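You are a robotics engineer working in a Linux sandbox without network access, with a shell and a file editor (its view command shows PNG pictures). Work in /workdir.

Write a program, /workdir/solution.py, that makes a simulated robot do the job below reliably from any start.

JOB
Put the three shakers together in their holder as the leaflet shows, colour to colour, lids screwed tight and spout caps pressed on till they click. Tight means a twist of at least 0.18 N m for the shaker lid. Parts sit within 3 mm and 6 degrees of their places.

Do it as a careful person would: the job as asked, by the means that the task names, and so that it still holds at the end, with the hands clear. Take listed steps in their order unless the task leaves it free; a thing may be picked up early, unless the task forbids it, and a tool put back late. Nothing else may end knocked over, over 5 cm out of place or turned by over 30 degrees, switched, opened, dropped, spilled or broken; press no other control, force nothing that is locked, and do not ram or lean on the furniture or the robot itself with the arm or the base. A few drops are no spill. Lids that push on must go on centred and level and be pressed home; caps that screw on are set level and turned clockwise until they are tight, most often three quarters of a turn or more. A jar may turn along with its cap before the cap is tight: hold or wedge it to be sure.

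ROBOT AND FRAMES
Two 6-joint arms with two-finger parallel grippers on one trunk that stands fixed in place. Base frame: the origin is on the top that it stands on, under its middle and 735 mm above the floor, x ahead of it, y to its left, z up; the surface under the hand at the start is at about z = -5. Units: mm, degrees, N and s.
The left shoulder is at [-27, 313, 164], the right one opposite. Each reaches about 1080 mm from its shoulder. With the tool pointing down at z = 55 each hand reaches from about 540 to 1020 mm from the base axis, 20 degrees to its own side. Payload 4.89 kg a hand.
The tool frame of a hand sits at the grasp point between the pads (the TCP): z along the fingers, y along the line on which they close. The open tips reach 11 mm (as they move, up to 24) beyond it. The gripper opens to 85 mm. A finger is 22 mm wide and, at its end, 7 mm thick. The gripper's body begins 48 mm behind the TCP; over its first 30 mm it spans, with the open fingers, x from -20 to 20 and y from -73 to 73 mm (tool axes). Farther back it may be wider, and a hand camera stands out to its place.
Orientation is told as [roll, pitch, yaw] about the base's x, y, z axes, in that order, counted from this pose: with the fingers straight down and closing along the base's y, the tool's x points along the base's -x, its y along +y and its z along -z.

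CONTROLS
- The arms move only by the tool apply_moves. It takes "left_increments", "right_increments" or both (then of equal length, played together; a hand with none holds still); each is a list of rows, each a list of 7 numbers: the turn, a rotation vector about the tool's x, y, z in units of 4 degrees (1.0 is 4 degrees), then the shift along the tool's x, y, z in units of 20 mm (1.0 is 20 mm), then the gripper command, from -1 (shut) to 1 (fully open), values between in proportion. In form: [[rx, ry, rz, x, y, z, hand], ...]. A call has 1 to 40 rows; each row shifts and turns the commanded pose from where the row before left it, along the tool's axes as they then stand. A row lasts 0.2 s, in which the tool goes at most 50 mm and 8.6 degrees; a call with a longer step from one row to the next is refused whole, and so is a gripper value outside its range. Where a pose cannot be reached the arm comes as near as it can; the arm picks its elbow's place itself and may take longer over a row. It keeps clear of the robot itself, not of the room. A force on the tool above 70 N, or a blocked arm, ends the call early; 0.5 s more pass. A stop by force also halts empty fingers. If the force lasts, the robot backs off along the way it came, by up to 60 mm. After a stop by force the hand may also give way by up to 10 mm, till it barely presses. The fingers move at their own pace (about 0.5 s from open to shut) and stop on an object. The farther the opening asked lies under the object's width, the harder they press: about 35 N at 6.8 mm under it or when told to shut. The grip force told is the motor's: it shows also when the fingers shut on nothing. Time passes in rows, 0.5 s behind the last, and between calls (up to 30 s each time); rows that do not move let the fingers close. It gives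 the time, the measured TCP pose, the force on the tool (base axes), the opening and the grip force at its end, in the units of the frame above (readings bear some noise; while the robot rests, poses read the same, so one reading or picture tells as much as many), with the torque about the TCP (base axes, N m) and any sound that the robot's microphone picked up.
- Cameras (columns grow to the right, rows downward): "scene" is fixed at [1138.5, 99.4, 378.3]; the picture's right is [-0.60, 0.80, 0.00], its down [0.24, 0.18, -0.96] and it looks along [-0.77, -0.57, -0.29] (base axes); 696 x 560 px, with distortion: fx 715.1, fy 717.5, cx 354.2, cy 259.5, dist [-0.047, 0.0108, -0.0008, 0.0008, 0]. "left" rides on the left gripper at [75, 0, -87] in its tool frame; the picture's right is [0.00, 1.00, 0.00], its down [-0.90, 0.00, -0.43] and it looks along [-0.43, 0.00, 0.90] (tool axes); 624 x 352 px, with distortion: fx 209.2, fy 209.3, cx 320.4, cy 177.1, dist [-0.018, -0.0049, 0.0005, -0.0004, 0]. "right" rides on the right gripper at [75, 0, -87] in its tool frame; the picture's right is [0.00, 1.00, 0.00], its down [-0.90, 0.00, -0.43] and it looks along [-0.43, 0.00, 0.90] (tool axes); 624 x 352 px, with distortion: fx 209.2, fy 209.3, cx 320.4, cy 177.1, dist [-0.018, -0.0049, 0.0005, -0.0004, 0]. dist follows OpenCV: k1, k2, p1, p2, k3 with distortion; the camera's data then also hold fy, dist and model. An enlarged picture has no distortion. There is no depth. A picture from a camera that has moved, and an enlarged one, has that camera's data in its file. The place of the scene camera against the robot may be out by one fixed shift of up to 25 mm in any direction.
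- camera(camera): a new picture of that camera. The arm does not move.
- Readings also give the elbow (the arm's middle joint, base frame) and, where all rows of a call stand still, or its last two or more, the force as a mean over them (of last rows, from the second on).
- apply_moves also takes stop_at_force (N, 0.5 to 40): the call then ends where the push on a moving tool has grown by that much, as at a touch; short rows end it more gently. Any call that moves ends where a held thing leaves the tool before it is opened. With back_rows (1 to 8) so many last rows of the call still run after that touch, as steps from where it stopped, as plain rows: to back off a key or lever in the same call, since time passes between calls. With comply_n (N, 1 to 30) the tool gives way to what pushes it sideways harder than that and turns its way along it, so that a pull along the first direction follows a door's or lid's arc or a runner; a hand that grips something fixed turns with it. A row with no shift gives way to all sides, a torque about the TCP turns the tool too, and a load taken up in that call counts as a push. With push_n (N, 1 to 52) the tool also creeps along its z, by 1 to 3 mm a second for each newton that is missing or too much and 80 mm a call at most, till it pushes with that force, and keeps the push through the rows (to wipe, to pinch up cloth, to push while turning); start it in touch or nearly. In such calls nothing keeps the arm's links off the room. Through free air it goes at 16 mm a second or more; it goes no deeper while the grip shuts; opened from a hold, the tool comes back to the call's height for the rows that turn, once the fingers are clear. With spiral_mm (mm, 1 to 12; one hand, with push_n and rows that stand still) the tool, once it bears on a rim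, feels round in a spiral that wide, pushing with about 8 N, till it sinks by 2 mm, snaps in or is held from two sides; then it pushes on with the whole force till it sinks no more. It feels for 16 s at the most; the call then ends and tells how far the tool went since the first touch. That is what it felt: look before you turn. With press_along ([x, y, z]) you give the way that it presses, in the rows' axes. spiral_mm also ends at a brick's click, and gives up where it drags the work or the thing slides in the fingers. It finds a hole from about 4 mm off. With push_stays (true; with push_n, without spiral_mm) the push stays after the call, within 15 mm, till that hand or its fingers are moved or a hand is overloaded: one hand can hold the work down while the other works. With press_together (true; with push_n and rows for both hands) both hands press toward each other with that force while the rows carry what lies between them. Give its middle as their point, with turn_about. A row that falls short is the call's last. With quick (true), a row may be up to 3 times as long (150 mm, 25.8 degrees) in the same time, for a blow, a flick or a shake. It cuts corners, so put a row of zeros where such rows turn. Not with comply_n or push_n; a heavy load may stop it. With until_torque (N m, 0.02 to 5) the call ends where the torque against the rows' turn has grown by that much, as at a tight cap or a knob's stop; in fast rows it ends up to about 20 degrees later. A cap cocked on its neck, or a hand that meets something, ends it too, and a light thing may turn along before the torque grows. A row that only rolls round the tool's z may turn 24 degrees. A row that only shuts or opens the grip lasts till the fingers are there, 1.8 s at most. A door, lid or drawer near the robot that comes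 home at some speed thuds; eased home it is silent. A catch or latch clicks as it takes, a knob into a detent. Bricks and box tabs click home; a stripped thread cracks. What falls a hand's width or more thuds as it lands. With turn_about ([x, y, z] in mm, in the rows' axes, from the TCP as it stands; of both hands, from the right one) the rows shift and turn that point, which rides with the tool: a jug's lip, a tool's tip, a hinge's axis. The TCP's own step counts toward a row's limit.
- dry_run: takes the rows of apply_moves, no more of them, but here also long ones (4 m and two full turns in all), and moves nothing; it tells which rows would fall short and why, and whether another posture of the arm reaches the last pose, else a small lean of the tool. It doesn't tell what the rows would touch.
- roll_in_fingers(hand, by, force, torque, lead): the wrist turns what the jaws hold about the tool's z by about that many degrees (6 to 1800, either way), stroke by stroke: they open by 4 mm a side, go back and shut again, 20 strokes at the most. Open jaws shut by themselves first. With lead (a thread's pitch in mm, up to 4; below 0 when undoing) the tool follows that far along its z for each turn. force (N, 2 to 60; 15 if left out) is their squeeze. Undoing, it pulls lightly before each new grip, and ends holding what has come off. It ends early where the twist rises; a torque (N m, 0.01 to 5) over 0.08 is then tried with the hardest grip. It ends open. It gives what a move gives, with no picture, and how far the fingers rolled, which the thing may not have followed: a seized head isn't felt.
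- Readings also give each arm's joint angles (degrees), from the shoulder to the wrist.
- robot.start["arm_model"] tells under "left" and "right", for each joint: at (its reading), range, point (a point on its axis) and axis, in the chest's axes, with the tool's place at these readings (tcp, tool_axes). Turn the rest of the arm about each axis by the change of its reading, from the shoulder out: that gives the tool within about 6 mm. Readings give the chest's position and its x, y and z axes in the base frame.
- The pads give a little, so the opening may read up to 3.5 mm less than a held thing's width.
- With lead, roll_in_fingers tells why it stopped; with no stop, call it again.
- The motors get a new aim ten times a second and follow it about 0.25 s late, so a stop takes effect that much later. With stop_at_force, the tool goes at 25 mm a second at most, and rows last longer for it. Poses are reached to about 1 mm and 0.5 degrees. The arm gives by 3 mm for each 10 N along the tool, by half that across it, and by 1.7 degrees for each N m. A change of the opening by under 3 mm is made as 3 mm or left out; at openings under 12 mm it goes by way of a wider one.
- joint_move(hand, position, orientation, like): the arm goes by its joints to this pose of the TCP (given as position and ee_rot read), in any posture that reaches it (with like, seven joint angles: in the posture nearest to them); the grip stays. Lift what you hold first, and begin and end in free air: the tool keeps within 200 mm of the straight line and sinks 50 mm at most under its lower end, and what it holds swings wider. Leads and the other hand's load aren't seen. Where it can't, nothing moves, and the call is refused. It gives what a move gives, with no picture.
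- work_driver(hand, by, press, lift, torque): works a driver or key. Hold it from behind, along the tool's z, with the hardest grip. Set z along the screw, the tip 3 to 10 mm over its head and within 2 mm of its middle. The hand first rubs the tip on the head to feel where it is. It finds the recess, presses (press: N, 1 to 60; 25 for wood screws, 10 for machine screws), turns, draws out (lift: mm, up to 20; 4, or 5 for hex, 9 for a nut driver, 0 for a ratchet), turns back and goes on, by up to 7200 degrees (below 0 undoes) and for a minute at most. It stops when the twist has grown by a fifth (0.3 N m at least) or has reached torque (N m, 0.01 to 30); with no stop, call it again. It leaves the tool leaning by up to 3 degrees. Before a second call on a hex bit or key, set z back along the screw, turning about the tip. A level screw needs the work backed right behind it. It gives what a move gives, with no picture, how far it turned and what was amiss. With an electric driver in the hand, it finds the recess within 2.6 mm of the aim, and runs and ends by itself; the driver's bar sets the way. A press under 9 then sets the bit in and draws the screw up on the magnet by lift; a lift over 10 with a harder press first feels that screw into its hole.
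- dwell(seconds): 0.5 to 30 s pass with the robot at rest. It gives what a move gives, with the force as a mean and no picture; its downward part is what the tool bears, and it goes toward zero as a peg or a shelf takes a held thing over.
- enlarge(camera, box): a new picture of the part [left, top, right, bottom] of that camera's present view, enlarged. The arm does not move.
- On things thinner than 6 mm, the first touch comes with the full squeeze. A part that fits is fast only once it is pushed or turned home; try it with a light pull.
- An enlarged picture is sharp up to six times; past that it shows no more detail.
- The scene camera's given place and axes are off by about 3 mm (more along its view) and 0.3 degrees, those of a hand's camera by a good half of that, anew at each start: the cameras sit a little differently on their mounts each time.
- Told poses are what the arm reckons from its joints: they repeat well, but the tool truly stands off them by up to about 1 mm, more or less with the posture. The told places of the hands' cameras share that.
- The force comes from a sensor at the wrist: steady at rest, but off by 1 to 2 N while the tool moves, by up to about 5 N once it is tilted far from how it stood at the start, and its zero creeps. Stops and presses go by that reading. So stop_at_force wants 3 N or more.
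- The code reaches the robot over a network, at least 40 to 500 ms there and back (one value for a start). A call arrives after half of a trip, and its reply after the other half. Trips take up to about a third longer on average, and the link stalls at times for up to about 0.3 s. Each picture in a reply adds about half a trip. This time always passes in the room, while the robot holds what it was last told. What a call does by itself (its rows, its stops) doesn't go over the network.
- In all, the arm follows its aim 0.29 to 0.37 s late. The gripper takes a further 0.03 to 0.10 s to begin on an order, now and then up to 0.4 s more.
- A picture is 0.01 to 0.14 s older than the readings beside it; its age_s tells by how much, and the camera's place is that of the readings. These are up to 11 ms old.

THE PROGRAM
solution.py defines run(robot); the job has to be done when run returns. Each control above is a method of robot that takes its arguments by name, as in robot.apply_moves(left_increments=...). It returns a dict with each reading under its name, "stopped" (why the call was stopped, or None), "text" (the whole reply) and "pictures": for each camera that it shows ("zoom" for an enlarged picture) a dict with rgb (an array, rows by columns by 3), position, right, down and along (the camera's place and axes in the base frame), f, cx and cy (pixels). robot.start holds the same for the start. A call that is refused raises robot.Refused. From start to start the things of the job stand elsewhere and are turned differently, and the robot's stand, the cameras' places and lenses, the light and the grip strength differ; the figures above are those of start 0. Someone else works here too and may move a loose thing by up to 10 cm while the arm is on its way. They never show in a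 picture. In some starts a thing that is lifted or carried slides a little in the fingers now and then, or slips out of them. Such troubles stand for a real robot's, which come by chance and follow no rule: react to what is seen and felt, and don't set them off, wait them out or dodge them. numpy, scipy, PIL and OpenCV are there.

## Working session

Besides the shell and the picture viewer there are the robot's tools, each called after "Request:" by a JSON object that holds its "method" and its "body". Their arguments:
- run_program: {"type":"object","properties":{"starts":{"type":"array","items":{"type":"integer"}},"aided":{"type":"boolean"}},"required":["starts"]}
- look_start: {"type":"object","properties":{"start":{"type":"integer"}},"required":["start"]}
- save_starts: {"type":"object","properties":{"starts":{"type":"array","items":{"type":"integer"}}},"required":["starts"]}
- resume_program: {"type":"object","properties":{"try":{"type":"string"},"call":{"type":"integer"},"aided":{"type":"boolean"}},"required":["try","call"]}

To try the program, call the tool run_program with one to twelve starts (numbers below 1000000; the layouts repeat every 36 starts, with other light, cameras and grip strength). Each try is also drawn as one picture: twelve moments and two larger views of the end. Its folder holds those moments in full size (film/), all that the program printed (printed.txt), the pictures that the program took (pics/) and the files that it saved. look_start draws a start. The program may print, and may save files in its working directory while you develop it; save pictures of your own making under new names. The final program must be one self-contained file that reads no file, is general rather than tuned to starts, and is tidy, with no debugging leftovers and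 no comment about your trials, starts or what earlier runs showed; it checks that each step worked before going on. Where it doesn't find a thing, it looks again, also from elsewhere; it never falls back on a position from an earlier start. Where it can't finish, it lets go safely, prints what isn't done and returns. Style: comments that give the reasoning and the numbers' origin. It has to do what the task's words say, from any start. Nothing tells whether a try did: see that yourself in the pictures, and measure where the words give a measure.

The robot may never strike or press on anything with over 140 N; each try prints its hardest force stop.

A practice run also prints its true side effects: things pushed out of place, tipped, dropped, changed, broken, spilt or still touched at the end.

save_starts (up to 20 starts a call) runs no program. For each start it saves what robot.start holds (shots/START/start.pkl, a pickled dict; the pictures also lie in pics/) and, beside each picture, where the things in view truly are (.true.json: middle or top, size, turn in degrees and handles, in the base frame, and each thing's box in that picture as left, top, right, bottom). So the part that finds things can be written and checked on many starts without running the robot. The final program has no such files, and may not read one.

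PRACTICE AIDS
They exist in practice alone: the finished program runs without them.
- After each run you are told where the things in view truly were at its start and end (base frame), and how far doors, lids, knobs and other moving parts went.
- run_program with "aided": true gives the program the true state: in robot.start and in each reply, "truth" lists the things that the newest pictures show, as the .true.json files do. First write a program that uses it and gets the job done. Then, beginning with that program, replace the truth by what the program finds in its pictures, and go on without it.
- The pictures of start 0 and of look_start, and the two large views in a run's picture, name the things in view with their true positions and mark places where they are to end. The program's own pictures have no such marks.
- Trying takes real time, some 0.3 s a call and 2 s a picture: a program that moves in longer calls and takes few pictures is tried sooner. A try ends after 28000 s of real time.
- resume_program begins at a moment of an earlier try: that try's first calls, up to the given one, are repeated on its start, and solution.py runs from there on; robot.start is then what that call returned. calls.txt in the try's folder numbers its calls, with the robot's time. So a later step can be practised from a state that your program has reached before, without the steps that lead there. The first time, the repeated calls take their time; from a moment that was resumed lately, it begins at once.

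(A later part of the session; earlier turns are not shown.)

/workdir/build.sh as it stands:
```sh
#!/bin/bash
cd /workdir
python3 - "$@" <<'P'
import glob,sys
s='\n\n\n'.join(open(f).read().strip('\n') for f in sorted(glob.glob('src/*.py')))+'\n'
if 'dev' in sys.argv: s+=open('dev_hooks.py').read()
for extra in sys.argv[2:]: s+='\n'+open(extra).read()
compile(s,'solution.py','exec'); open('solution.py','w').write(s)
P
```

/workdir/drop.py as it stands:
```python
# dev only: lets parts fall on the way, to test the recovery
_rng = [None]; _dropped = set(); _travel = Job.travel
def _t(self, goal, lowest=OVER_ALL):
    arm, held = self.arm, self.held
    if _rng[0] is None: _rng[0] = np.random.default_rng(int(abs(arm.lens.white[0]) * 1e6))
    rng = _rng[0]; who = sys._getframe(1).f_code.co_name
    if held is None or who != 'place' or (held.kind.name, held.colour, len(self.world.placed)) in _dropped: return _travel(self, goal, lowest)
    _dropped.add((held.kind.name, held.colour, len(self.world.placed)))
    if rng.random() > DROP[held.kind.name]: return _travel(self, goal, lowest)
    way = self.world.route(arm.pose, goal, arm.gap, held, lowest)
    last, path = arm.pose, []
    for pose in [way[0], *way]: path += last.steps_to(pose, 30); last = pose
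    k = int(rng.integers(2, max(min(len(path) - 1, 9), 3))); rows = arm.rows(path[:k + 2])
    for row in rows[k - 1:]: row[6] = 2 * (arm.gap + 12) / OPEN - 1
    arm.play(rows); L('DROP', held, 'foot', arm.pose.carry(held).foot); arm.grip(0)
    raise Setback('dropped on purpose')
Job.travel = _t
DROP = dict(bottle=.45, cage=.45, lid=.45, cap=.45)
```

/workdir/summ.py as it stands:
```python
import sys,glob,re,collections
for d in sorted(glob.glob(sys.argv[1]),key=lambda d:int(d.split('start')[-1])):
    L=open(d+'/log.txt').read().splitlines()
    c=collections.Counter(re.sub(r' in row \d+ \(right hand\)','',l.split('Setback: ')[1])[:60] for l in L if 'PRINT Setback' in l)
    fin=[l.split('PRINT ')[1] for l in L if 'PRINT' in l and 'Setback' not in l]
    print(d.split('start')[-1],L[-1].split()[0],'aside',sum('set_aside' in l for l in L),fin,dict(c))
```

Request:
{"method": "run_program", "body": {"starts": [41,48,50,55,51,52,53,54,56,57,58,59], "aided": true}}

```text
start 41: the program ran to its end; ended at 2189 s after 1118 calls; force stops 0; side effects: none; picture: runs/020_start41/film.png
truly, at the start (base frame, mm): shaker bottle middle [233.0, -583.0, 55.0], turned -167.0 degrees; mixing cage middle [418.0, -278.0, 12.0], turned -35.0 degrees; shaker bottle middle [616.0, -571.0, 55.0], turned -4.0 degrees; mixing cage middle [665.0, -364.0, 12.0], turned 136.0 degrees; shaker bottle middle [227.0, -402.0, 55.0], turned -177.0 degrees; mixing cage middle [408.0, -378.0, 12.0], turned 28.0 degrees; shaker lid middle [744.0, -531.0, 13.0], turned -74.0 degrees; spout cap middle [553.0, -349.0, 5.0], turned -34.0 degrees; shaker lid middle [304.0, -320.0, 13.0], turned 131.0 degrees; spout cap middle [798.0, -409.0, 5.0], turned 9.0 degrees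; shaker lid middle [646.0, -240.0, 13.0], turned 140.0 degrees; spout cap middle [399.0, -571.0, 5.0], turned -148.0 degrees; leaflet middle [488.0, -738.0, 128.0], turned -178.0 degrees
truly, at the end (base frame, mm): shaker bottle middle [603.0, -500.0, 61.0], turned -92.0 degrees; mixing cage middle [515.0, -500.0, 120.0], turned 29.0 degrees; shaker bottle middle [515.0, -500.0, 61.0], turned -2.0 degrees; mixing cage middle [602.0, -500.0, 120.0], turned 137.0 degrees; shaker bottle middle [427.0, -500.0, 61.0], turned 88.0 degrees; mixing cage middle [426.0, -500.0, 120.0], turned 30.0 degrees; shaker lid middle [603.0, -500.0, 126.0], turned 101.0 degrees; spout cap middle [603.0, -500.0, 138.0], turned -33.0 degrees; shaker lid middle [515.0, -500.0, 126.0], turned -71.0 degrees; spout cap middle [515.0, -500.0, 138.0], turned 9.0 degrees; shaker lid middle [427.0, -500.0, 125.0], turned -54.0 degrees; spout cap middle [427.0, -500.0, 138.0], turned -147.0 degrees; leaflet middle [488.0, -738.0, 128.0], turned -178.0 degrees
All three shakers are put together.

start 48: the program ran to its end; ended at 1712 s after 882 calls; force stops 0; side effects: none; picture: runs/020_start48/film.png
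truly, at the start (base frame, mm): shaker bottle middle [284.0, -353.0, 55.0], turned -135.0 degrees; mixing cage middle [574.0, -345.0, 12.0], turned 113.0 degrees; shaker bottle middle [647.0, -227.0, 55.0], turned 165.0 degrees; mixing cage middle [784.0, -430.0, 12.0], turned -32.0 degrees; shaker bottle middle [431.0, -256.0, 55.0], turned 50.0 degrees; mixing cage middle [277.0, -479.0, 12.0], turned -25.0 degrees; shaker lid middle [786.0, -297.0, 13.0], turned -151.0 degrees; spout cap middle [554.0, -562.0, 5.0], turned 100.0 degrees; shaker lid middle [458.0, -360.0, 13.0], turned 58.0 degrees; spout cap middle [612.0, -563.0, 5.0], turned 66.0 degrees; shaker lid middle [777.0, -548.0, 13.0], turned -75.0 degrees; spout cap middle [386.0, -461.0, 5.0], turned 47.0 degrees; leaflet middle [507.0, -713.0, 128.0], turned -178.0 degrees
truly, at the end (base frame, mm): shaker bottle middle [653.0, -500.0, 61.0], turned -92.0 degrees; mixing cage middle [653.0, -499.0, 120.0], turned 111.0 degrees; shaker bottle middle [565.0, -500.0, 61.0], turned -2.0 degrees; mixing cage middle [478.0, -499.0, 120.0], turned 21.0 degrees; shaker bottle middle [477.0, -500.0, 61.0], turned 88.0 degrees; shaker lid middle [653.0, -500.0, 126.0], turned 13.0 degrees; spout cap middle [653.0, -500.0, 138.0], turned 162.0 degrees; shaker lid middle [565.0, -500.0, 126.0], turned -126.0 degrees; spout cap middle [565.0, -500.0, 138.0], turned 88.0 degrees; shaker lid middle [477.0, -500.0, 125.0], turned 68.0 degrees; spout cap middle [477.0, -500.0, 138.0], turned 48.0 degrees; leaflet middle [507.0, -713.0, 128.0], turned -178.0 degrees; whisk middle [903.0, -525.0, 59.0], turned -180.0 degrees
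All three shakers are put together.

start 50: the program ran to its end; ended at 1926 s after 852 calls; force stops 0; side effects: none; picture: runs/020_start50/film.png
truly, at the start (base frame, mm): shaker bottle middle [300.0, -273.0, 55.0], turned 53.0 degrees; mixing cage middle [554.0, -327.0, 12.0], turned 107.0 degrees; shaker bottle middle [729.0, -547.0, 55.0], turned 99.0 degrees; mixing cage middle [699.0, -320.0, 12.0], turned 2.0 degrees; shaker bottle middle [310.0, -562.0, 55.0], turned 82.0 degrees; mixing cage middle [421.0, -365.0, 12.0], turned 42.0 degrees; shaker lid middle [800.0, -441.0, 13.0], turned 95.0 degrees; spout cap middle [505.0, -559.0, 5.0], turned -43.0 degrees; shaker lid middle [375.0, -457.0, 13.0], turned -162.0 degrees; spout cap middle [659.0, -555.0, 5.0], turned 165.0 degrees; shaker lid middle [666.0, -408.0, 13.0], turned 52.0 degrees; spout cap middle [490.0, -424.0, 5.0], turned -66.0 degrees; leaflet middle [589.0, -730.0, 128.0], turned -169.0 degrees
truly, at the end (base frame, mm): shaker bottle middle [300.0, -273.0, 55.0], turned 53.0 degrees; mixing cage middle [554.0, -327.0, 12.0], turned 107.0 degrees; shaker bottle middle [730.0, -546.0, 55.0], turned 99.0 degrees; mixing cage middle [699.0, -320.0, 12.0], turned 2.0 degrees; shaker bottle middle [310.0, -562.0, 55.0], turned 82.0 degrees; mixing cage middle [421.0, -365.0, 12.0], turned 42.0 degrees; shaker lid middle [800.0, -441.0, 13.0], turned 95.0 degrees; spout cap middle [446.0, -596.0, 5.0], turned -48.0 degrees; shaker lid middle [375.0, -457.0, 13.0], turned -162.0 degrees; spout cap middle [659.0, -555.0, 5.0], turned 165.0 degrees; shaker lid middle [666.0, -408.0, 13.0], turned 52.0 degrees; spout cap middle [467.0, -272.0, 5.0],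 turned -66.0 degrees; leaflet middle [589.0, -730.0, 128.0], turned -169.0 degrees; whisk middle [903.0, -525.0, 59.0], turned -180.0 degrees; post sleeve middle [903.0, -475.0, 60.0], turned -180.0 degrees; post sleeve middle [903.0, -425.0, 60.0], turned -180.0 degrees
Not done: red shaker: bottle, cage, lid, cap; green shaker: bottle, cage, lid, cap; blue shaker: bottle, cage,

start 55: the program ran to its end; ended at 2193 s after 989 calls; force stops 0; side effects: none; picture: runs/020_start55/film.png
truly, at the start (base frame, mm): shaker bottle middle [477.0, -300.0, 55.0], turned 27.0 degrees; mixing cage middle [630.0, -379.0, 12.0], turned 15.0 degrees; shaker bottle middle [711.0, -514.0, 55.0], turned 95.0 degrees; mixing cage middle [747.0, -277.0, 12.0], turned 104.0 degrees; shaker bottle middle [244.0, -561.0, 55.0], turned 99.0 degrees; mixing cage middle [376.0, -310.0, 12.0], turned -26.0 degrees; shaker lid middle [553.0, -212.0, 13.0], turned 14.0 degrees; spout cap middle [516.0, -583.0, 5.0], turned -23.0 degrees; shaker lid middle [205.0, -449.0, 13.0], turned 139.0 degrees; spout cap middle [726.0, -440.0, 5.0], turned 151.0 degrees; shaker lid middle [577.0, -310.0, 13.0], turned -179.0 degrees; spout cap middle [406.0, -418.0, 5.0], turned -82.0 degrees; leaflet middle [530.0, -743.0, 128.0], turned 172.0 degrees; whisk middle [803.0, -525.0, 59.0], turned -180.0 degrees; post sleeve middle [803.0, -475.0, 60.0], turned -180.0 degrees; post sleeve middle [803.0, -425.0, 60.0], turned -180.0 degrees
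truly, at the end (base frame, mm): shaker bottle middle [553.0, -501.0, 61.0], turned 0.0 degrees; mixing cage middle [554.0, -500.0, 120.0], turned 14.0 degrees; shaker bottle middle [733.0, -529.0, 21.0], turned 128.0 degrees; shaker bottle middle [377.0, -500.0, 61.0], turned 89.0 degrees; mixing cage middle [425.0, -360.0, 12.0], turned -26.0 degrees; shaker lid middle [553.0, -212.0, 13.0], turned 14.0 degrees; spout cap middle [408.0, -216.0, 5.0], turned -9.0 degrees; shaker lid middle [205.0, -449.0, 13.0], turned 139.0 degrees; spout cap middle [726.0, -440.0, 5.0], turned 151.0 degrees; shaker lid middle [377.0, -500.0, 126.0], turned 3.0 degrees; spout cap middle [377.0, -500.0, 138.0], turned -82.0 degrees; leaflet middle [530.0, -743.0, 128.0], turned 172.0 degrees; whisk middle [803.0, -525.0, 59.0], turned -180.0 degrees
Not done: red shaker: lid, cap; green shaker: bottle, cage, lid, cap

start 51: the program ran to its end; ended at 2095 s after 965 calls; force stops 0; side effects: none; picture: runs/020_start51/film.png
truly, at the start (base frame, mm): shaker bottle middle [389.0, -343.0, 55.0], turned 136.0 degrees; mixing cage middle [750.0, -641.0, 12.0], turned 19.0 degrees; shaker bottle middle [871.0, -600.0, 55.0], turned 133.0 degrees; mixing cage middle [783.0, -443.0, 12.0], turned -138.0 degrees; shaker bottle middle [337.0, -524.0, 55.0], turned 162.0 degrees; mixing cage middle [501.0, -473.0, 12.0], turned 155.0 degrees; shaker lid middle [791.0, -263.0, 13.0], turned 4.0 degrees; spout cap middle [649.0, -602.0, 5.0], turned -117.0 degrees; shaker lid middle [543.0, -354.0, 13.0], turned 149.0 degrees; spout cap middle [664.0, -429.0, 5.0], turned -87.0 degrees; shaker lid middle [715.0, -365.0, 13.0], turned 10.0 degrees; spout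 cap middle [460.0, -618.0, 5.0], turned 17.0 degrees; leaflet middle [620.0, -800.0, 128.0], turned -176.0 degrees
truly, at the end (base frame, mm): shaker bottle middle [703.0, -550.0, 61.0], turned 179.0 degrees; mixing cage middle [616.0, -550.0, 120.0], turned -45.0 degrees; shaker bottle middle [615.0, -550.0, 61.0], turned 88.0 degrees; mixing cage middle [528.0, -551.0, 120.0], turned -136.0 degrees; shaker bottle middle [528.0, -550.0, 61.0], turned 178.0 degrees; mixing cage middle [703.0, -550.0, 120.0], turned 144.0 degrees; shaker lid middle [703.0, -550.0, 125.0], turned 175.0 degrees; spout cap middle [703.0, -550.0, 138.0], turned -165.0 degrees; shaker lid middle [615.0, -550.0, 125.0], turned -38.0 degrees; spout cap middle [615.0, -550.0, 138.0], turned -94.0 degrees; shaker lid middle [528.0, -550.0, 126.0], turned 158.0 degrees; spout cap middle [528.0, -550.0, 138.0], turned 70.0 degrees; leaflet middle [620.0, -800.0, 128.0], turned -176.0 degrees
All three shakers are put together.

start 52: the program ran to its end; ended at 2130 s after 932 calls; force stops 0; side effects: none; picture: runs/020_start52/film.png
truly, at the start (base frame, mm): shaker bottle middle [352.0, -263.0, 55.0], turned 91.0 degrees; mixing cage middle [598.0, -344.0, 12.0], turned 124.0 degrees; shaker bottle middle [797.0, -551.0, 55.0], turned -89.0 degrees; mixing cage middle [710.0, -347.0, 12.0], turned 133.0 degrees; shaker bottle middle [387.0, -419.0, 55.0], turned -59.0 degrees; mixing cage middle [458.0, -307.0, 12.0], turned -117.0 degrees; shaker lid middle [822.0, -283.0, 13.0], turned -41.0 degrees; spout cap middle [525.0, -262.0, 5.0], turned 58.0 degrees; shaker lid middle [345.0, -506.0, 13.0], turned -87.0 degrees; spout cap middle [629.0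, -431.0, 5.0], turned 161.0 degrees; shaker lid middle [751.0, -463.0, 13.0], turned 172.0 degrees; spout cap middle [663.0, -562.0, 5.0], turned 123.0 degrees; leaflet middle [605.0, -719.0, 128.0], turned -175.0 degrees
truly, at the end (base frame, mm): shaker bottle middle [654.0, -500.0, 61.0], turned 89.0 degrees; mixing cage middle [565.0, -500.0, 120.0], turned 122.0 degrees; shaker bottle middle [565.0, -500.0, 61.0], turned -2.0 degrees; shaker bottle middle [515.0, -416.0, 21.0], turned -145.0 degrees; mixing cage middle [530.0, -359.0, 12.0], turned -137.0 degrees; shaker lid middle [654.0, -500.0, 125.0], turned 131.0 degrees; spout cap middle [654.0, -500.0, 138.0], turned 57.0 degrees; shaker lid middle [565.0, -500.0, 126.0], turned 92.0 degrees; spout cap middle [565.0, -500.0, 138.0], turned 116.0 degrees; shaker lid middle [751.0, -463.0, 13.0], turned 172.0 degrees; spout cap middle [737.0, -214.0, 5.0], turned 125.0 degrees; leaflet middle [605.0, -719.0, 128.0], turned -175.0 degrees; whisk middle [903.0, -525.0, 59.0], turned -180.0 degrees; post sleeve middle [903.0, -475.0, 60.0], turned -180.0 degrees
Not done: blue shaker: bottle, cage, lid, cap

start 53: the program ran to its end; ended at 1789 s after 970 calls; force stops 0; side effects: none; picture: runs/020_start53/film.png
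truly, at the start (base frame, mm): shaker bottle middle [451.0, -416.0, 55.0], turned -2.0 degrees; mixing cage middle [340.0, -332.0, 12.0], turned 93.0 degrees; shaker bottle middle [762.0, -302.0, 55.0], turned -66.0 degrees; mixing cage middle [596.0, -408.0, 12.0], turned 100.0 degrees; shaker bottle middle [314.0, -505.0, 55.0], turned 21.0 degrees; mixing cage middle [504.0, -230.0, 12.0], turned -65.0 degrees; shaker lid middle [659.0, -303.0, 13.0], turned 26.0 degrees; spout cap middle [859.0, -448.0, 5.0], turned -126.0 degrees; shaker lid middle [577.0, -268.0, 13.0], turned 93.0 degrees; spout cap middle [775.0, -389.0, 5.0], turned -136.0 degrees; shaker lid middle [698.0, -410.0, 13.0], turned -60.0 degrees; spout cap middle [869.0, -258.0, 5.0], turned -156.0 degrees; leaflet middle [590.0, -702.0, 128.0], turned -179.0 degrees
truly, at the end (base frame, mm): shaker bottle middle [703.0, -500.0, 61.0], turned -2.0 degrees; mixing cage middle [703.0, -500.0, 120.0], turned 90.0 degrees; shaker bottle middle [615.0, -500.0, 61.0], turned -92.0 degrees; mixing cage middle [615.0, -500.0, 120.0], turned 95.0 degrees; shaker bottle middle [527.0, -500.0, 61.0], turned -2.0 degrees; mixing cage middle [527.0, -500.0, 120.0], turned -66.0 degrees; shaker lid middle [703.0, -500.0, 126.0], turned 162.0 degrees; spout cap middle [703.0, -500.0, 138.0], turned -119.0 degrees; shaker lid middle [615.0, -500.0, 126.0], turned -89.0 degrees; spout cap middle [615.0, -500.0, 138.0], turned -135.0 degrees; shaker lid middle [527.0, -500.0, 125.0], turned 169.0 degrees; spout cap middle [527.0, -500.0, 138.0], turned -153.0 degrees; leaflet middle [590.0, -702.0, 128.0], turned -179.0 degrees; whisk middle [953.0, -525.0, 59.0], turned -180.0 degrees; post sleeve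 middle [953.0, -475.0, 60.0], turned -180.0 degrees
All three shakers are put together.

start 54: the program ran to its end; ended at 262 s after 1350 calls; force stops 0; side effects: sh blue is still touched; picture: runs/020_start54/film.png
truly, at the start (base frame, mm): shaker bottle middle [339.0, -552.0, 55.0], turned -8.0 degrees; mixing cage middle [372.0, -330.0, 12.0], turned 158.0 degrees; shaker bottle middle [534.0, -340.0, 55.0], turned -100.0 degrees; mixing cage middle [614.0, -376.0, 12.0], turned 99.0 degrees; shaker bottle middle [262.0, -613.0, 55.0], turned -9.0 degrees; mixing cage middle [317.0, -409.0, 12.0], turned -94.0 degrees; shaker lid middle [792.0, -412.0, 13.0], turned -29.0 degrees; spout cap middle [557.0, -411.0, 5.0], turned -163.0 degrees; shaker lid middle [293.0, -245.0, 13.0], turned -99.0 degrees; spout cap middle [695.0, -414.0, 5.0], turned 35.0 degrees; shaker lid middle [714.0, -543.0, 13.0], turned -95.0 degrees; spout cap middle [454.0, -422.0, 5.0], turned 94.0 degrees; leaflet middle [527.0, -742.0, 128.0], turned 173.0 degrees
truly, at the end (base frame, mm): shaker bottle middle [339.0, -552.0, 55.0], turned -8.0 degrees; mixing cage middle [372.0, -330.0, 12.0], turned 158.0 degrees; shaker bottle middle [534.0, -340.0, 55.0], turned -100.0 degrees; mixing cage middle [614.0, -376.0, 12.0], turned 99.0 degrees; shaker bottle middle [230.0, -517.0, 102.0], turned -20.0 degrees; mixing cage middle [317.0, -409.0, 12.0], turned -94.0 degrees; shaker lid middle [792.0, -412.0, 13.0], turned -29.0 degrees; spout cap middle [557.0, -411.0, 5.0], turned -163.0 degrees; shaker lid middle [293.0, -245.0, 13.0], turned -99.0 degrees; spout cap middle [695.0, -414.0, 5.0], turned 35.0 degrees; shaker lid middle [714.0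, -543.0, 13.0], turned -95.0 degrees; spout cap middle [446.0, -263.0, 5.0], turned 94.0 degrees; leaflet middle [527.0, -742.0, 128.0], turned 173.0 degrees
Stopped: the hand has no room there
Not done: red shaker: bottle, cage, lid, cap; green shaker: bottle, cage, lid, cap; blue shaker: bottle, cage,

start 56: the program ran to its end; ended at 1081 s after 542 calls; force stops 0; side effects: none; picture: runs/020_start56/film.png
truly, at the start (base frame, mm): shaker bottle middle [338.0, -601.0, 55.0], turned 72.0 degrees; mixing cage middle [462.0, -610.0, 12.0], turned 14.0 degrees; shaker bottle middle [781.0, -563.0, 55.0], turned 134.0 degrees; mixing cage middle [452.0, -384.0, 12.0], turned -3.0 degrees; shaker bottle middle [449.0, -260.0, 55.0], turned -54.0 degrees; mixing cage middle [415.0, -451.0, 12.0], turned -95.0 degrees; shaker lid middle [826.0, -404.0, 13.0], turned 102.0 degrees; spout cap middle [597.0, -312.0, 5.0], turned 173.0 degrees; shaker lid middle [493.0, -466.0, 13.0], turned -23.0 degrees; spout cap middle [790.0, -489.0, 5.0], turned -73.0 degrees; shaker lid middle [710.0, -473.0, 13.0], turned -28.0 degrees; spout cap middle [602.0, -482.0, 5.0], turned 138.0 degrees; leaflet middle [601.0, -763.0, 128.0], turned 180.0 degrees
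truly, at the end (base frame, mm): shaker bottle middle [653.0, -550.0, 61.0], turned 88.0 degrees; mixing cage middle [477.0, -549.0, 120.0], turned 40.0 degrees; shaker bottle middle [565.0, -550.0, 61.0], turned 178.0 degrees; mixing cage middle [565.0, -550.0, 120.0], turned -10.0 degrees; shaker bottle middle [477.0, -550.0, 61.0], turned -92.0 degrees; mixing cage middle [653.0, -550.0, 120.0], turned -100.0 degrees; shaker lid middle [653.0, -550.0, 126.0], turned -89.0 degrees; spout cap middle [653.0, -550.0, 138.0], turned 173.0 degrees; shaker lid middle [565.0, -550.0, 125.0], turned 149.0 degrees; spout cap middle [565.0, -550.0, 138.0], turned -72.0 degrees; shaker lid middle [477.0, -550.0, 126.0], turned 148.0 degrees; spout cap middle [477.0, -550.0, 138.0], turned 136.0 degrees; leaflet middle [601.0, -763.0, 128.0], turned 180.0 degrees; whisk middle [903.0, -575.0, 59.0], turned -180.0 degrees; post sleeve middle [903.0, -525.0, 60.0], turned -180.0 degrees
All three shakers are put together.

start 57: the program ran to its end; ended at 235 s after 134 calls; force stops 0; side effects: none; picture: runs/020_start57/film.png
truly, at the start (base frame, mm): shaker bottle middle [288.0, -478.0, 55.0], turned 52.0 degrees; mixing cage middle [463.0, -397.0, 12.0], turned 63.0 degrees; shaker bottle middle [765.0, -631.0, 55.0], turned -149.0 degrees; mixing cage middle [745.0, -532.0, 12.0], turned -70.0 degrees; shaker bottle middle [308.0, -284.0, 55.0], turned -106.0 degrees; mixing cage middle [598.0, -385.0, 12.0], turned 98.0 degrees; shaker lid middle [750.0, -365.0, 13.0], turned -171.0 degrees; spout cap middle [385.0, -280.0, 5.0], turned -42.0 degrees; shaker lid middle [372.0, -378.0, 13.0], turned -36.0 degrees; spout cap middle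 [612.0, -245.0, 5.0], turned -123.0 degrees; shaker lid middle [818.0, -244.0, 13.0], turned -14.0 degrees; spout cap middle [273.0, -407.0, 5.0], turned -74.0 degrees; leaflet middle [447.0, -668.0, 128.0], turned 172.0 degrees
truly, at the end (base frame, mm): shaker bottle middle [230.0, -334.0, 21.0], turned 35.0 degrees; mixing cage middle [463.0, -397.0, 12.0], turned 63.0 degrees; shaker bottle middle [765.0, -631.0, 55.0], turned -149.0 degrees; mixing cage middle [745.0, -532.0, 12.0], turned -70.0 degrees; shaker bottle middle [309.0, -283.0, 55.0], turned -107.0 degrees; mixing cage middle [598.0, -385.0, 12.0], turned 98.0 degrees; shaker lid middle [750.0, -365.0, 13.0], turned -171.0 degrees; spout cap middle [385.0, -280.0, 5.0], turned -42.0 degrees; shaker lid middle [372.0, -378.0, 13.0], turned -36.0 degrees; spout cap middle [612.0, -245.0, 5.0], turned -123.0 degrees; shaker lid middle [818.0, -244.0, 13.0], turned -14.0 degrees; spout cap middle [275.0, -407.0, 5.0], turned -78.0 degrees; leaflet middle [447.0, -668.0, 128.0], turned 172.0 degrees; whisk middle [853.0, -525.0, 59.0], turned -180.0 degrees; post sleeve middle [853.0, -475.0, 60.0], turned -180.0 degrees; post sleeve middle [853.0, -425.0, 60.0], turned -180.0 degrees
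Not done: red shaker: bottle, cage, lid, cap; green shaker: bottle, cage, lid, cap; blue shaker: bottle, cage,

start 58: the program ran to its end; ended at 2125 s after 1044 calls; force stops 0; side effects: none; picture: runs/020_start58/film.png
truly, at the start (base frame, mm): shaker bottle middle [528.0, -410.0, 55.0], turned 167.0 degrees; mixing cage middle [573.0, -333.0, 12.0], turned -144.0 degrees; shaker bottle middle [782.0, -456.0, 55.0], turned 0.0 degrees; mixing cage middle [652.0, -331.0, 12.0], turned 150.0 degrees; shaker bottle middle [372.0, -313.0, 55.0], turned -104.0 degrees; mixing cage middle [397.0, -593.0, 12.0], turned 89.0 degrees; shaker lid middle [737.0, -570.0, 13.0], turned 0.0 degrees; spout cap middle [704.0, -431.0, 5.0], turned -77.0 degrees; shaker lid middle [335.0, -431.0, 13.0], turned -113.0 degrees; spout cap middle [637.0, -392.0, 5.0], turned 78.0 degrees; shaker lid middle [835.0, -247.0, 13.0], turned 141.0 degrees; spout cap middle [492.0, -595.0, 5.0], turned 84.0 degrees; leaflet middle [466.0, -730.0, 128.0], turned -179.0 degrees
truly, at the end (base frame, mm): shaker bottle middle [653.0, -500.0, 61.0], turned 178.0 degrees; mixing cage middle [478.0, -500.0, 120.0], turned -148.0 degrees; shaker bottle middle [566.0, -500.0, 61.0], turned -90.0 degrees; mixing cage middle [499.0, -393.0, 10.0], turned 140.0 degrees; shaker bottle middle [477.0, -500.0, 61.0], turned 178.0 degrees; mixing cage middle [653.0, -500.0, 120.0], turned 88.0 degrees; shaker lid middle [653.0, -500.0, 126.0], turned 176.0 degrees; spout cap middle [653.0, -500.0, 138.0], turned -81.0 degrees; shaker lid middle [335.0, -431.0, 13.0], turned -113.0 degrees; spout cap middle [638.0, -392.0, 5.0], turned 78.0 degrees; shaker lid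 middle [477.0, -500.0, 126.0], turned -43.0 degrees; spout cap middle [477.0, -500.0, 138.0], turned -25.0 degrees; leaflet middle [466.0, -730.0, 128.0], turned -179.0 degrees; whisk middle [903.0, -525.0, 59.0], turned -180.0 degrees
Not done: green shaker: cage, lid, cap

start 59: the program ran to its end; ended at 1327 s after 698 calls; force stops 0; side effects: none; picture: runs/020_start59/film.png
truly, at the start (base frame, mm): shaker bottle middle [395.0, -569.0, 55.0], turned -3.0 degrees; mixing cage middle [357.0, -442.0, 12.0], turned -33.0 degrees; shaker bottle middle [640.0, -279.0, 55.0], turned -103.0 degrees; mixing cage middle [662.0, -365.0, 12.0], turned -70.0 degrees; shaker bottle middle [317.0, -293.0, 55.0], turned -92.0 degrees; mixing cage middle [464.0, -412.0, 12.0], turned 60.0 degrees; shaker lid middle [731.0, -450.0, 13.0], turned 41.0 degrees; spout cap middle [442.0, -298.0, 5.0], turned 9.0 degrees; shaker lid middle [290.0, -546.0, 13.0], turned 155.0 degrees; spout cap middle [759.0, -377.0, 5.0], turned 21.0 degrees; shaker lid middle [748.0, -551.0, 13.0], turned 161.0 degrees; spout cap middle [604.0, -566.0, 5.0], turned -24.0 degrees; leaflet middle [558.0, -749.0, 128.0], turned 178.0 degrees; whisk middle [853.0, -525.0, 59.0], turned -180.0 degrees; post sleeve middle [853.0, -475.0, 60.0], turned -180.0 degrees
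truly, at the end (base frame, mm): shaker bottle middle [603.0, -500.0, 61.0], turned -2.0 degrees; mixing cage middle [603.0, -501.0, 120.0], turned -35.0 degrees; shaker bottle middle [515.0, -500.0, 61.0], turned 178.0 degrees; mixing cage middle [515.0, -499.0, 120.0], turned -72.0 degrees; shaker bottle middle [427.0, -500.0, 61.0], turned 178.0 degrees; mixing cage middle [427.0, -500.0, 120.0], turned 60.0 degrees; shaker lid middle [603.0, -500.0, 126.0], turned -176.0 degrees; spout cap middle [603.0, -500.0, 138.0], turned 10.0 degrees; shaker lid middle [515.0, -500.0, 126.0], turned -6.0 degrees; spout cap middle [515.0, -500.0, 138.0], turned 22.0 degrees; shaker lid middle [427.0, -500.0, 125.0], turned -24.0 degrees; spout cap middle [427.0, -500.0, 138.0], turned -51.0 degrees; leaflet middle [558.0, -749.0, 128.0], turned 178.0 degrees
All three shakers are put together.
```

```bash
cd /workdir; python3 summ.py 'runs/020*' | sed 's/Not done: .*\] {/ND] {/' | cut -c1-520
```

```text
41 2189.3 aside 4 ['All three shakers are put together.'] {'the hand met something on its way down': 1, 'dropped on purpose': 8, 'the blue bottle has been moved': 2, 'a move was stopped: the held thing left the tool': 1}
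48 1711.5 aside 4 ['All three shakers are put together.'] {'dropped on purpose': 7, 'the green cap has been moved': 1}
50 1926.0 aside 22 ['ND] {'the red cap is not where it was': 1, 'the hand met something on its way down': 20}
51 2095.2 aside 5 ['All three shakers are put together.'] {'dropped on purpose': 9}
52 2129.7 aside 10 ['ND] {'dropped on purpose': 6, 'the hand has no room there': 6}
53 1789.0 aside 3 ['All three shakers are put together.'] {'dropped on purpose': 8, 'the blue lid is not where it was': 1, 'the red lid has been moved': 1}
54 172.2 aside 1 ['Stopped: the hand has no room there', 'ND] {'the arm fell short of its aim': 1, 'the hand has no room there': 20}
55 2192.8 aside 8 ['ND] {'dropped on purpose': 5, 'the hand has no room there': 13}
56 1080.9 aside 2 ['All three shakers are put together.'] {'dropped on purpose': 1}
57 234.8 aside 0 ['ND] {'dropped on purpose': 1, 'there is no clear way': 20}
58 2125.0 aside 8 ['ND] {'dropped on purpose': 8, 'the white cage is not where it was': 6}
59 1327.1 aside 1 ['All three shakers are put together.'] {'dropped on purpose': 5}
```

```bash
cd /workdir && for d in runs/020_*; do grep -A1 ' TRUE ' $d/log.txt | grep TRUE | sed "s/^/${d##*start} /"; done | awk '{print $1,$2,$4,$5,$6,$8,$10,$11,$13}' > /tmp/t.txt; wc -l < /tmp/t.txt; awk '$7>3 || $8>8 || $8<-8' /tmp/t.txt | wc -l; grep -h spout runs/020_*/log.txt | awk '{print $NF}' | sort -n | awk '{printf "%s ", $1}' | fold -w 200 | cut -c1-200
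```

```text
160
8
-0.10 -0.06 -0.03 -0.02 -0.02 -0.02 -0.01 -0.01 -0.01 -0.01 -0.01 -0.01 -0.01 -0.01 -0.01 -0.01 -0.01 -0.01 -0.01 -0.01 -0.01 -0.00 -0.00 -0.00 -0.00 -0.00 0.00 0.00 0.01 0.01 0.01 0.01 0.01 0.02 0.02
 0.02 0.02 0.03 0.03 0.04 0.04 0.04 0.04 0.04 0.05 0.05 0.06 0.06 0.06 0.07 0.07 0.07 0.07 0.07 0.07 0.10 0.11 0.47 0.47 0.47 0.47 0.48 0.48 0.49 0.49 0.49 0.49 0.49 0.49 0.49 0.50 0.50 0.50 0.50 0.50
 0.50 0.50 0.50 0.51 0.51 0.51 0.51 0.51 0.51 0.51 0.51 0.51 0.51 0.51 0.51 0.51 0.51 0.51 0.51 0.52 0.52 0.52 0.52 0.52 0.52 0.52 0.52 0.53 0.53 0.53 0.53 0.53 0.53 0.53 0.53 0.53 0.54 0.54 0.54 0.54
 0.54 0.54 0.55 0.55 0.55 0.56 0.56 0.56 0.57 0.57 
```

```bash
cd /workdir && awk '$7>3 || $8>8 || $8<-8' /tmp/t.txt; f() { grep -v 'seen_in_seat\|spout\|check_shakers\|stacks\|PRINT\|genexpr' runs/020_start$1/log.txt; }; echo == 50; f 50 | grep -B14 -m2 SETBACK | cut -c1-165 | tail -32; echo == 54; f 54 | grep -B8 -A8 -m1 SETBACK | cut -c1-165; echo == 57; f 57 | grep -A16 -m1 DROP | cut -c1-165
```

```text
41 355.7 [616.0, -571.0, 55.0] 0 306.7 0 1.9
41 519.0 [516.0, -500.0, 61.0] 0 420.6 180 1.7
51 1759.4 [476.0, -609.0, 5.0] 0 36.7 180 0.9
51 1862.5 [663.0, -424.0, 5.0] 0 5.3 0 0.9
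51 1882.5 [476.0, -609.0, 5.0] 0 36.7 180 0.9
53 1645.7 [858.0, -447.0, 5.0] 0 51.7 180 1.0
59 252.3 [329.0, -328.0, 55.0] 0 4.3 0 1.9
59 272.6 [329.0, -328.0, 55.0] 0 4.4 0 2.0
== 50
 127.7   see[29] measure_held blue cap foot [ 492.2 -425.8   -5.2] d [-0.  -0.1 -0.2] tilt 0.3 m 0.92
 127.7 put_down
 127.7   chose [ 467.2 -273.9   22.4] [-90.   -0.5   0. ] 45.5 room 37.2
 127.7   route 9 foot z [45, 25, 10, 10, 10] cpu 0.0
 134.9     mv 10 stop_a=4 [ 466.9 -273.8   22.4] [-90.2  -0.4   0.1] F [0.5, -0.1, 1.4] Tz -0.01 gap 27.5 stopped in row 8 : the force on the tool changed by as much
 136.0     mv 1  [ 466.9 -273.8   22.3] [-90.2  -0.4   0.1] F [0.1, -0.2, 0.5] Tz 0.0 gap 45.6 
 137.4 examine cap blue [ 468.  -274.     4.5]
 154.8   TRUE [467.0, -272.0, 5.0] tilt 0 err 2.8 0 cpu 1.1
 154.8 set_aside red cap
 154.8 pick red cap
 154.8   chose [ 503.1 -561.9   22.1] [-90.   0.   0.] 46 room 8.5
 163.1   see[30] measure red cap foot [ 504.8 -560.9   -5. ] d [1.8 1.  0. ] tilt 0.0 m 0.84
 169.0     mv 25 stop_a=6 [ 504.7 -561.8   47.5] [-89.9   0.    0. ] F [1.0, -0.1, 0.3] Tz 0.01 gap 45.6 
 169.0   see[31] measure red cap foot [ 504.8 -560.9   -5. ] d [0. 0. 0.] tilt 0.0 m 0.00
 169.0 SETBACK in pick the red cap is not where it was
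--
 172.0     mv 1  [ 504.3 -561.5  204.9] [-89.9   0.    0. ] F [0.5, 0.1, -0.1] Tz -0.06 gap 85.2 
 221.8 survey
 221.8 examine cap red [ 447.3 -599.3    4.5]
 237.7   TRUE [446.0, -596.0, 5.0] tilt 0 err 1.9 0 cpu 0.9
 237.7   loose 12 clutter 11646
 237.7    [ 582.8 -708.5  126.9] 11
 237.7 set_aside green cap
 237.7 pick green cap
 237.7   chose [ 656.5 -563.7   24.6] [-105.   25.    0.] 46 room -0.3
 248.4     mv 14  [ 656.5 -564.2  165. ] [-105.2   25.1    0. ] F [1.9, -1.5, 1.9] Tz 0.16 gap 46.4 
 248.4   see[35] measure green cap foot [ 659.3 -557.    -5. ] d [1.3 1.1 0. ] tilt 0.0 m 0.97
 254.1     mv 24 stop_a=6 [ 657.2 -561.9   49.5] [-104.8   25.1   -0. ] F [2.4, -1.6, 1.9] Tz 0.21 gap 46.4 
 254.1   see[36] measure green cap foot [ 659.5 -556.6   -5. ] d [0.2 0.4 0. ] tilt 0.0 m 0.90
 255.5     mv 6 stop_a=6 [ 657.1 -562.2   46.3] [-104.8   25.1   -0.1] F [3.0, -1.9, 2.2] Tz 0.23 gap 46.4 stopped in row 3 : the force on the tool changed by as muc
 255.5 SETBACK in pick the hand met something on its way down
== 54
 161.8   see[31] measure blue bottle foot [ 260.6 -611.7   -5. ] d [-0.2 -0.1  0. ] tilt 0.0 m 0.84
 165.4     mv 14 stop_a=6 [ 260.8 -612.3   83. ] [-98.1   0.2   0.2] F [0.2, 0.2, 0.1] Tz 0.03 gap 70.3 
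 165.4   see[32] measure blue bottle foot [ 260.6 -612.3   -5. ] d [-0.  -0.6  0. ] tilt 0.0 m 0.77
 167.3     mv 1  [ 260.8 -612.4   83.2] [-98.1   0.2   0.1] F [0.5, 0.2, 0.2] Tz 0.02 gap 52.1 
 167.3   see[33] pick blue bottle foot [ 260.  -612.2   -5. ] d [-0.6  0.1  0. ] tilt 0.0 m 0.71
 167.3 place blue
 167.3   chose [ 425.6 -499.6   89.2] [-179.9    0.2    0. ] 66 room 40.6
 167.3   route 22 foot z [42, 42, 42, 42, 42, 42, 72, 112, 152, 158, 137] cpu 2.2
 172.2 SETBACK in place the arm fell short of its aim
 172.2 recover
 172.2 put_down
 172.2 SETBACK in choose the hand has no room there
 172.2 recover
 172.2 put_down
 172.2 SETBACK in choose the hand has no room there
 172.2 recover
 172.2 put_down
== 57
 127.7 DROP red bottle foot [ 406.4 -486.6   77.7]
 129.1     mv 1  [ 405.9 -485.8  165.2] [-113.3   -0.1    0. ] F [-0.5, 0.2, -0.4] Tz 0.01 gap 0.0 
 129.1 SETBACK in place dropped on purpose
 129.1 recover
 131.9     mv 1  [ 405.8 -485.7  205.4] [-113.3   -0.1    0. ] F [0.2, -0.1, -1.2] Tz 0.01 gap 85.2 
 182.4 survey
 182.4 examine bottle red [ 257.5 -327.5   55. ]
 182.4 SETBACK in examine there is no clear way
 182.4 recover
 187.0     mv 1  [ 553.7 -586.4  330.4] [ 0.2  0.3 -0.2] F [0.9, 0.3, -0.7] Tz 0.02 gap 85.2 
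 187.0 recover
 189.5     mv 1  [ 553.7 -586.4  330.4] [ 0.2  0.3 -0.2] F [0.7, 0.3, -0.9] Tz 0.01 gap 85.2 
 189.5 recover
 192.1     mv 1  [ 553.7 -586.4  330.4] [ 0.2  0.3 -0.2] F [0.9, 0.3, -0.7] Tz 0.02 gap 85.2 
 192.1 recover
 194.6     mv 1  [ 553.7 -586.4  330.4] [ 0.2  0.3 -0.2] F [1.0, 0.1, -0.9] Tz 0.0 gap 85.2 
 194.6 recover
```

```bash
cd /workdir && f() { grep -v 'seen_in_seat\|spout\|check_shakers\|stacks\|PRINT\|genexpr' runs/020_start$1/log.txt; }; echo == 52; f 52 | grep -B9 -m1 'no room' | cut -c1-165; echo == 55; f 55 | grep -B8 -m1 'no room' | cut -c1-165;  f 55 | grep -B3 'no room' | tail -4 | cut -c1-165; echo == 58; f 58 | grep -B12 -m2 'not where it was' | cut -c1-165 | tail -22; echo == 41; f 41 | grep -B5 'met something\|has been moved' | cut -c1-165
```

```text
== 52
 408.1   route 17 foot z [42, 47, 75, 79, 84, 88, 78, 78, 78] cpu 2.3
 417.0   see[53] measure_held green bottle foot [ 567.  -499.9   77.8] d [ 1.2 -0.6 -0.5] tilt 0.5 m 0.87
 422.6     mv 10 stop_a=6 [ 564.4 -500.2  125.3] [-0.2 -0.7  0. ] F [-0.7, -0.4, -0.7] Tz -0.01 gap 52.1 
 431.7     mv 15 comply=3 stop_a=12 [ 565.2 -499.5  114.4] [-0.1 -0.3 -0.2] F [-0.2, -0.3, -0.9] Tz -0.01 gap 52.1 stopped in row 7 : the force on the tool changed b
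 435.0     mv 12 comply=3 stop_a=12 [ 565.7 -500.    89.7] [-0.1 -0.2 -0.2] F [0.3, -0.4, 0.0] Tz -0.01 gap 52.1 stopped in row 12 : the force on the tool changed by
 435.0   short -0.3 True
 436.4     mv 1  [ 565.6 -500.    89.6] [-0.1 -0.1 -0.2] F [-0.1, -0.1, -0.6] Tz -0.01 gap 66.1 
 438.6 set_aside blue bottle
 438.6 pick blue bottle
 438.6 SETBACK in choose the hand has no room there
== 55
 607.2     mv 12 comply=3 stop_a=12 [ 553.6 -497.4  113.8] [-90.5  -0.7   0. ] F [0.3, -0.2, -1.3] Tz 0.0 gap 52.1 stopped in row 4 : the force on the tool changed b
 607.2   short 23.1 False
 608.8   see[68] measure_held red bottle foot [ 553.2 -498.7   47.3] d [-0.   0.2  0.2] tilt 0.3 m 0.95
 620.5     mv 15 comply=3 stop_a=12 [ 553.8 -498.8   90.1] [-90.   0.   0.] F [0.1, -0.4, 1.0] Tz 0.01 gap 52.1 stopped in row 15 : the force on the tool changed by 
 620.5   short -0.4 True
 621.8     mv 1  [ 553.8 -498.8   90. ] [-90.   0.   0.] F [0.2, 0.1, 0.1] Tz 0.0 gap 65.9 
 624.0 set_aside green bottle
 624.0 pick green bottle
 624.0 SETBACK in choose the hand has no room there
2025.8   loose 7 clutter 23297
2025.8    [ 531.4 -714.2  126.9] -8
2025.8 pick red lid
2025.8 SETBACK in choose the hand has no room there
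== 58
 874.1 pick white cage
 874.1   chose [ 488.5 -390.9   22.1] [-88.4 -40.    0. ] 60.4 room 14.4
 878.6   see[124] measure white cage foot [ 489.3 -409.3   24.1] d [ 0.2 -0.2  0. ] tilt 143.0 m 0.98
 883.9     mv 21 stop_a=6 [ 487.4 -391.9   67.3] [-88.4 -40.    0.1] F [-0.9, -0.1, 1.3] Tz 0.08 gap 60.8 
 883.9   see[125] measure white cage foot [ 489.6 -409.    24.1] d [0.3 0.4 0. ] tilt 143.0 m 0.75
 888.5     mv 11 stop_a=6 [ 487.8 -391.    22.1] [-88.4 -40.    0.1] F [-0.9, -0.1, 0.9] Tz 0.08 gap 60.8 
 888.5   see[126] measure white cage foot [ 489.7 -408.3   24.1] d [0.1 0.7 0. ] tilt 143.0 m 0.40
 888.5 SETBACK in pick the white cage is not where it was
--
 946.7 examine cage white [ 487.5 -400.    12. ]
 964.7   TRUE [488.0, -399.0, 10.0] tilt 142 err 0.9 1 cpu 1.2
 964.7   loose 7 clutter 14563
 964.7    [ 467.7 -703.2  126.9] 0
 964.7 set_aside white cage
 964.7 pick white cage
 964.7   chose [ 488.3 -390.8   22.1] [-87.1 -40.    0. ] 60.4 room 14.2
 970.9   see[136] measure white cage foot [ 489.2 -409.1   24.1] d [-0.1  0.   0. ] tilt 143.0 m 0.97
 976.2     mv 21 stop_a=6 [ 488.4 -389.5   67. ] [-86.9 -39.8  -0.2] F [-1.5, 0.8, 0.8] Tz 0.13 gap 60.5 
 976.2   see[137] measure white cage foot [ 489.7 -408.4   24.1] d [0.5 0.7 0. ] tilt 143.0 m 0.72
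 979.4     mv 10 stop_a=6 [ 488.3 -390.2   22.2] [-86.9 -39.8  -0.2] F [-0.9, -0.1, 1.0] Tz 0.08 gap 60.5 
 979.4   see[138] measure white cage foot [ 489.4 -408.    24.1] d [-0.3  0.4  0. ] tilt 143.0 m 0.39
 979.4 SETBACK in pick the white cage is not where it was
== 41
 151.8   chose [ 229.  -403.7   85.2] [ 3.2 10.   0. ] 70 room 67.6
 161.0   see[30] measure blue bottle foot [ 226.8 -402.7   -5. ] d [-0.5  1.1  0. ] tilt 0.0 m 0.83
 163.1     mv 5 stop_a=6 [ 228.4 -402.9  147.4] [ 3.5  9.9 -0.2] F [-0.3, -0.1, 0.5] Tz 0.01 gap 70.8 
 163.1   see[31] measure blue bottle foot [ 226.6 -402.7   -5. ] d [-0.2  0.   0. ] tilt 0.0 m 0.84
 164.4     mv 14 stop_a=6 [ 228.4 -403.1  146.4] [ 3.5  9.9 -0.2] F [-0.2, -0.2, 0.5] Tz 0.01 gap 70.8 
 164.4 SETBACK in pick the hand met something on its way down
--
 411.0   short 0.2 True
 412.1     mv 1  [ 515.6 -499.7   90.4] [-179.9   -0.1   -0.1] F [-0.5, 0.2, -0.3] Tz 0.01 gap 66.1 
 414.1 pick blue bottle
 414.1   chose [ 241.9 -424.4   85.2] [ 4.3 10.   0. ] 70 room 64.8
 424.2   see[49] measure blue bottle foot [ 242.5 -431.3   -5. ] d [ 2.3 -6.8  0. ] tilt 0.0 m 0.47
 424.2 SETBACK in pick the blue bottle has been moved
--
 974.8   short 0.0 True
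 976.0     mv 1  [ 603.7 -499.7   90. ] [ 0.2  0.  -0.1] F [0.3, 0.2, 0.4] Tz 0.01 gap 66.1 
 978.0 pick blue bottle
 978.0   chose [ 377.  -271.3   83.6] [-19.2   0.    0. ] 70 room 46.4
 983.9   see[92] measure blue bottle foot [ 376.9 -271.8   -5. ] d [-0.1 -0.5  0. ] tilt 0.0 m 0.84
 983.9 SETBACK in pick the blue bottle has been moved
```

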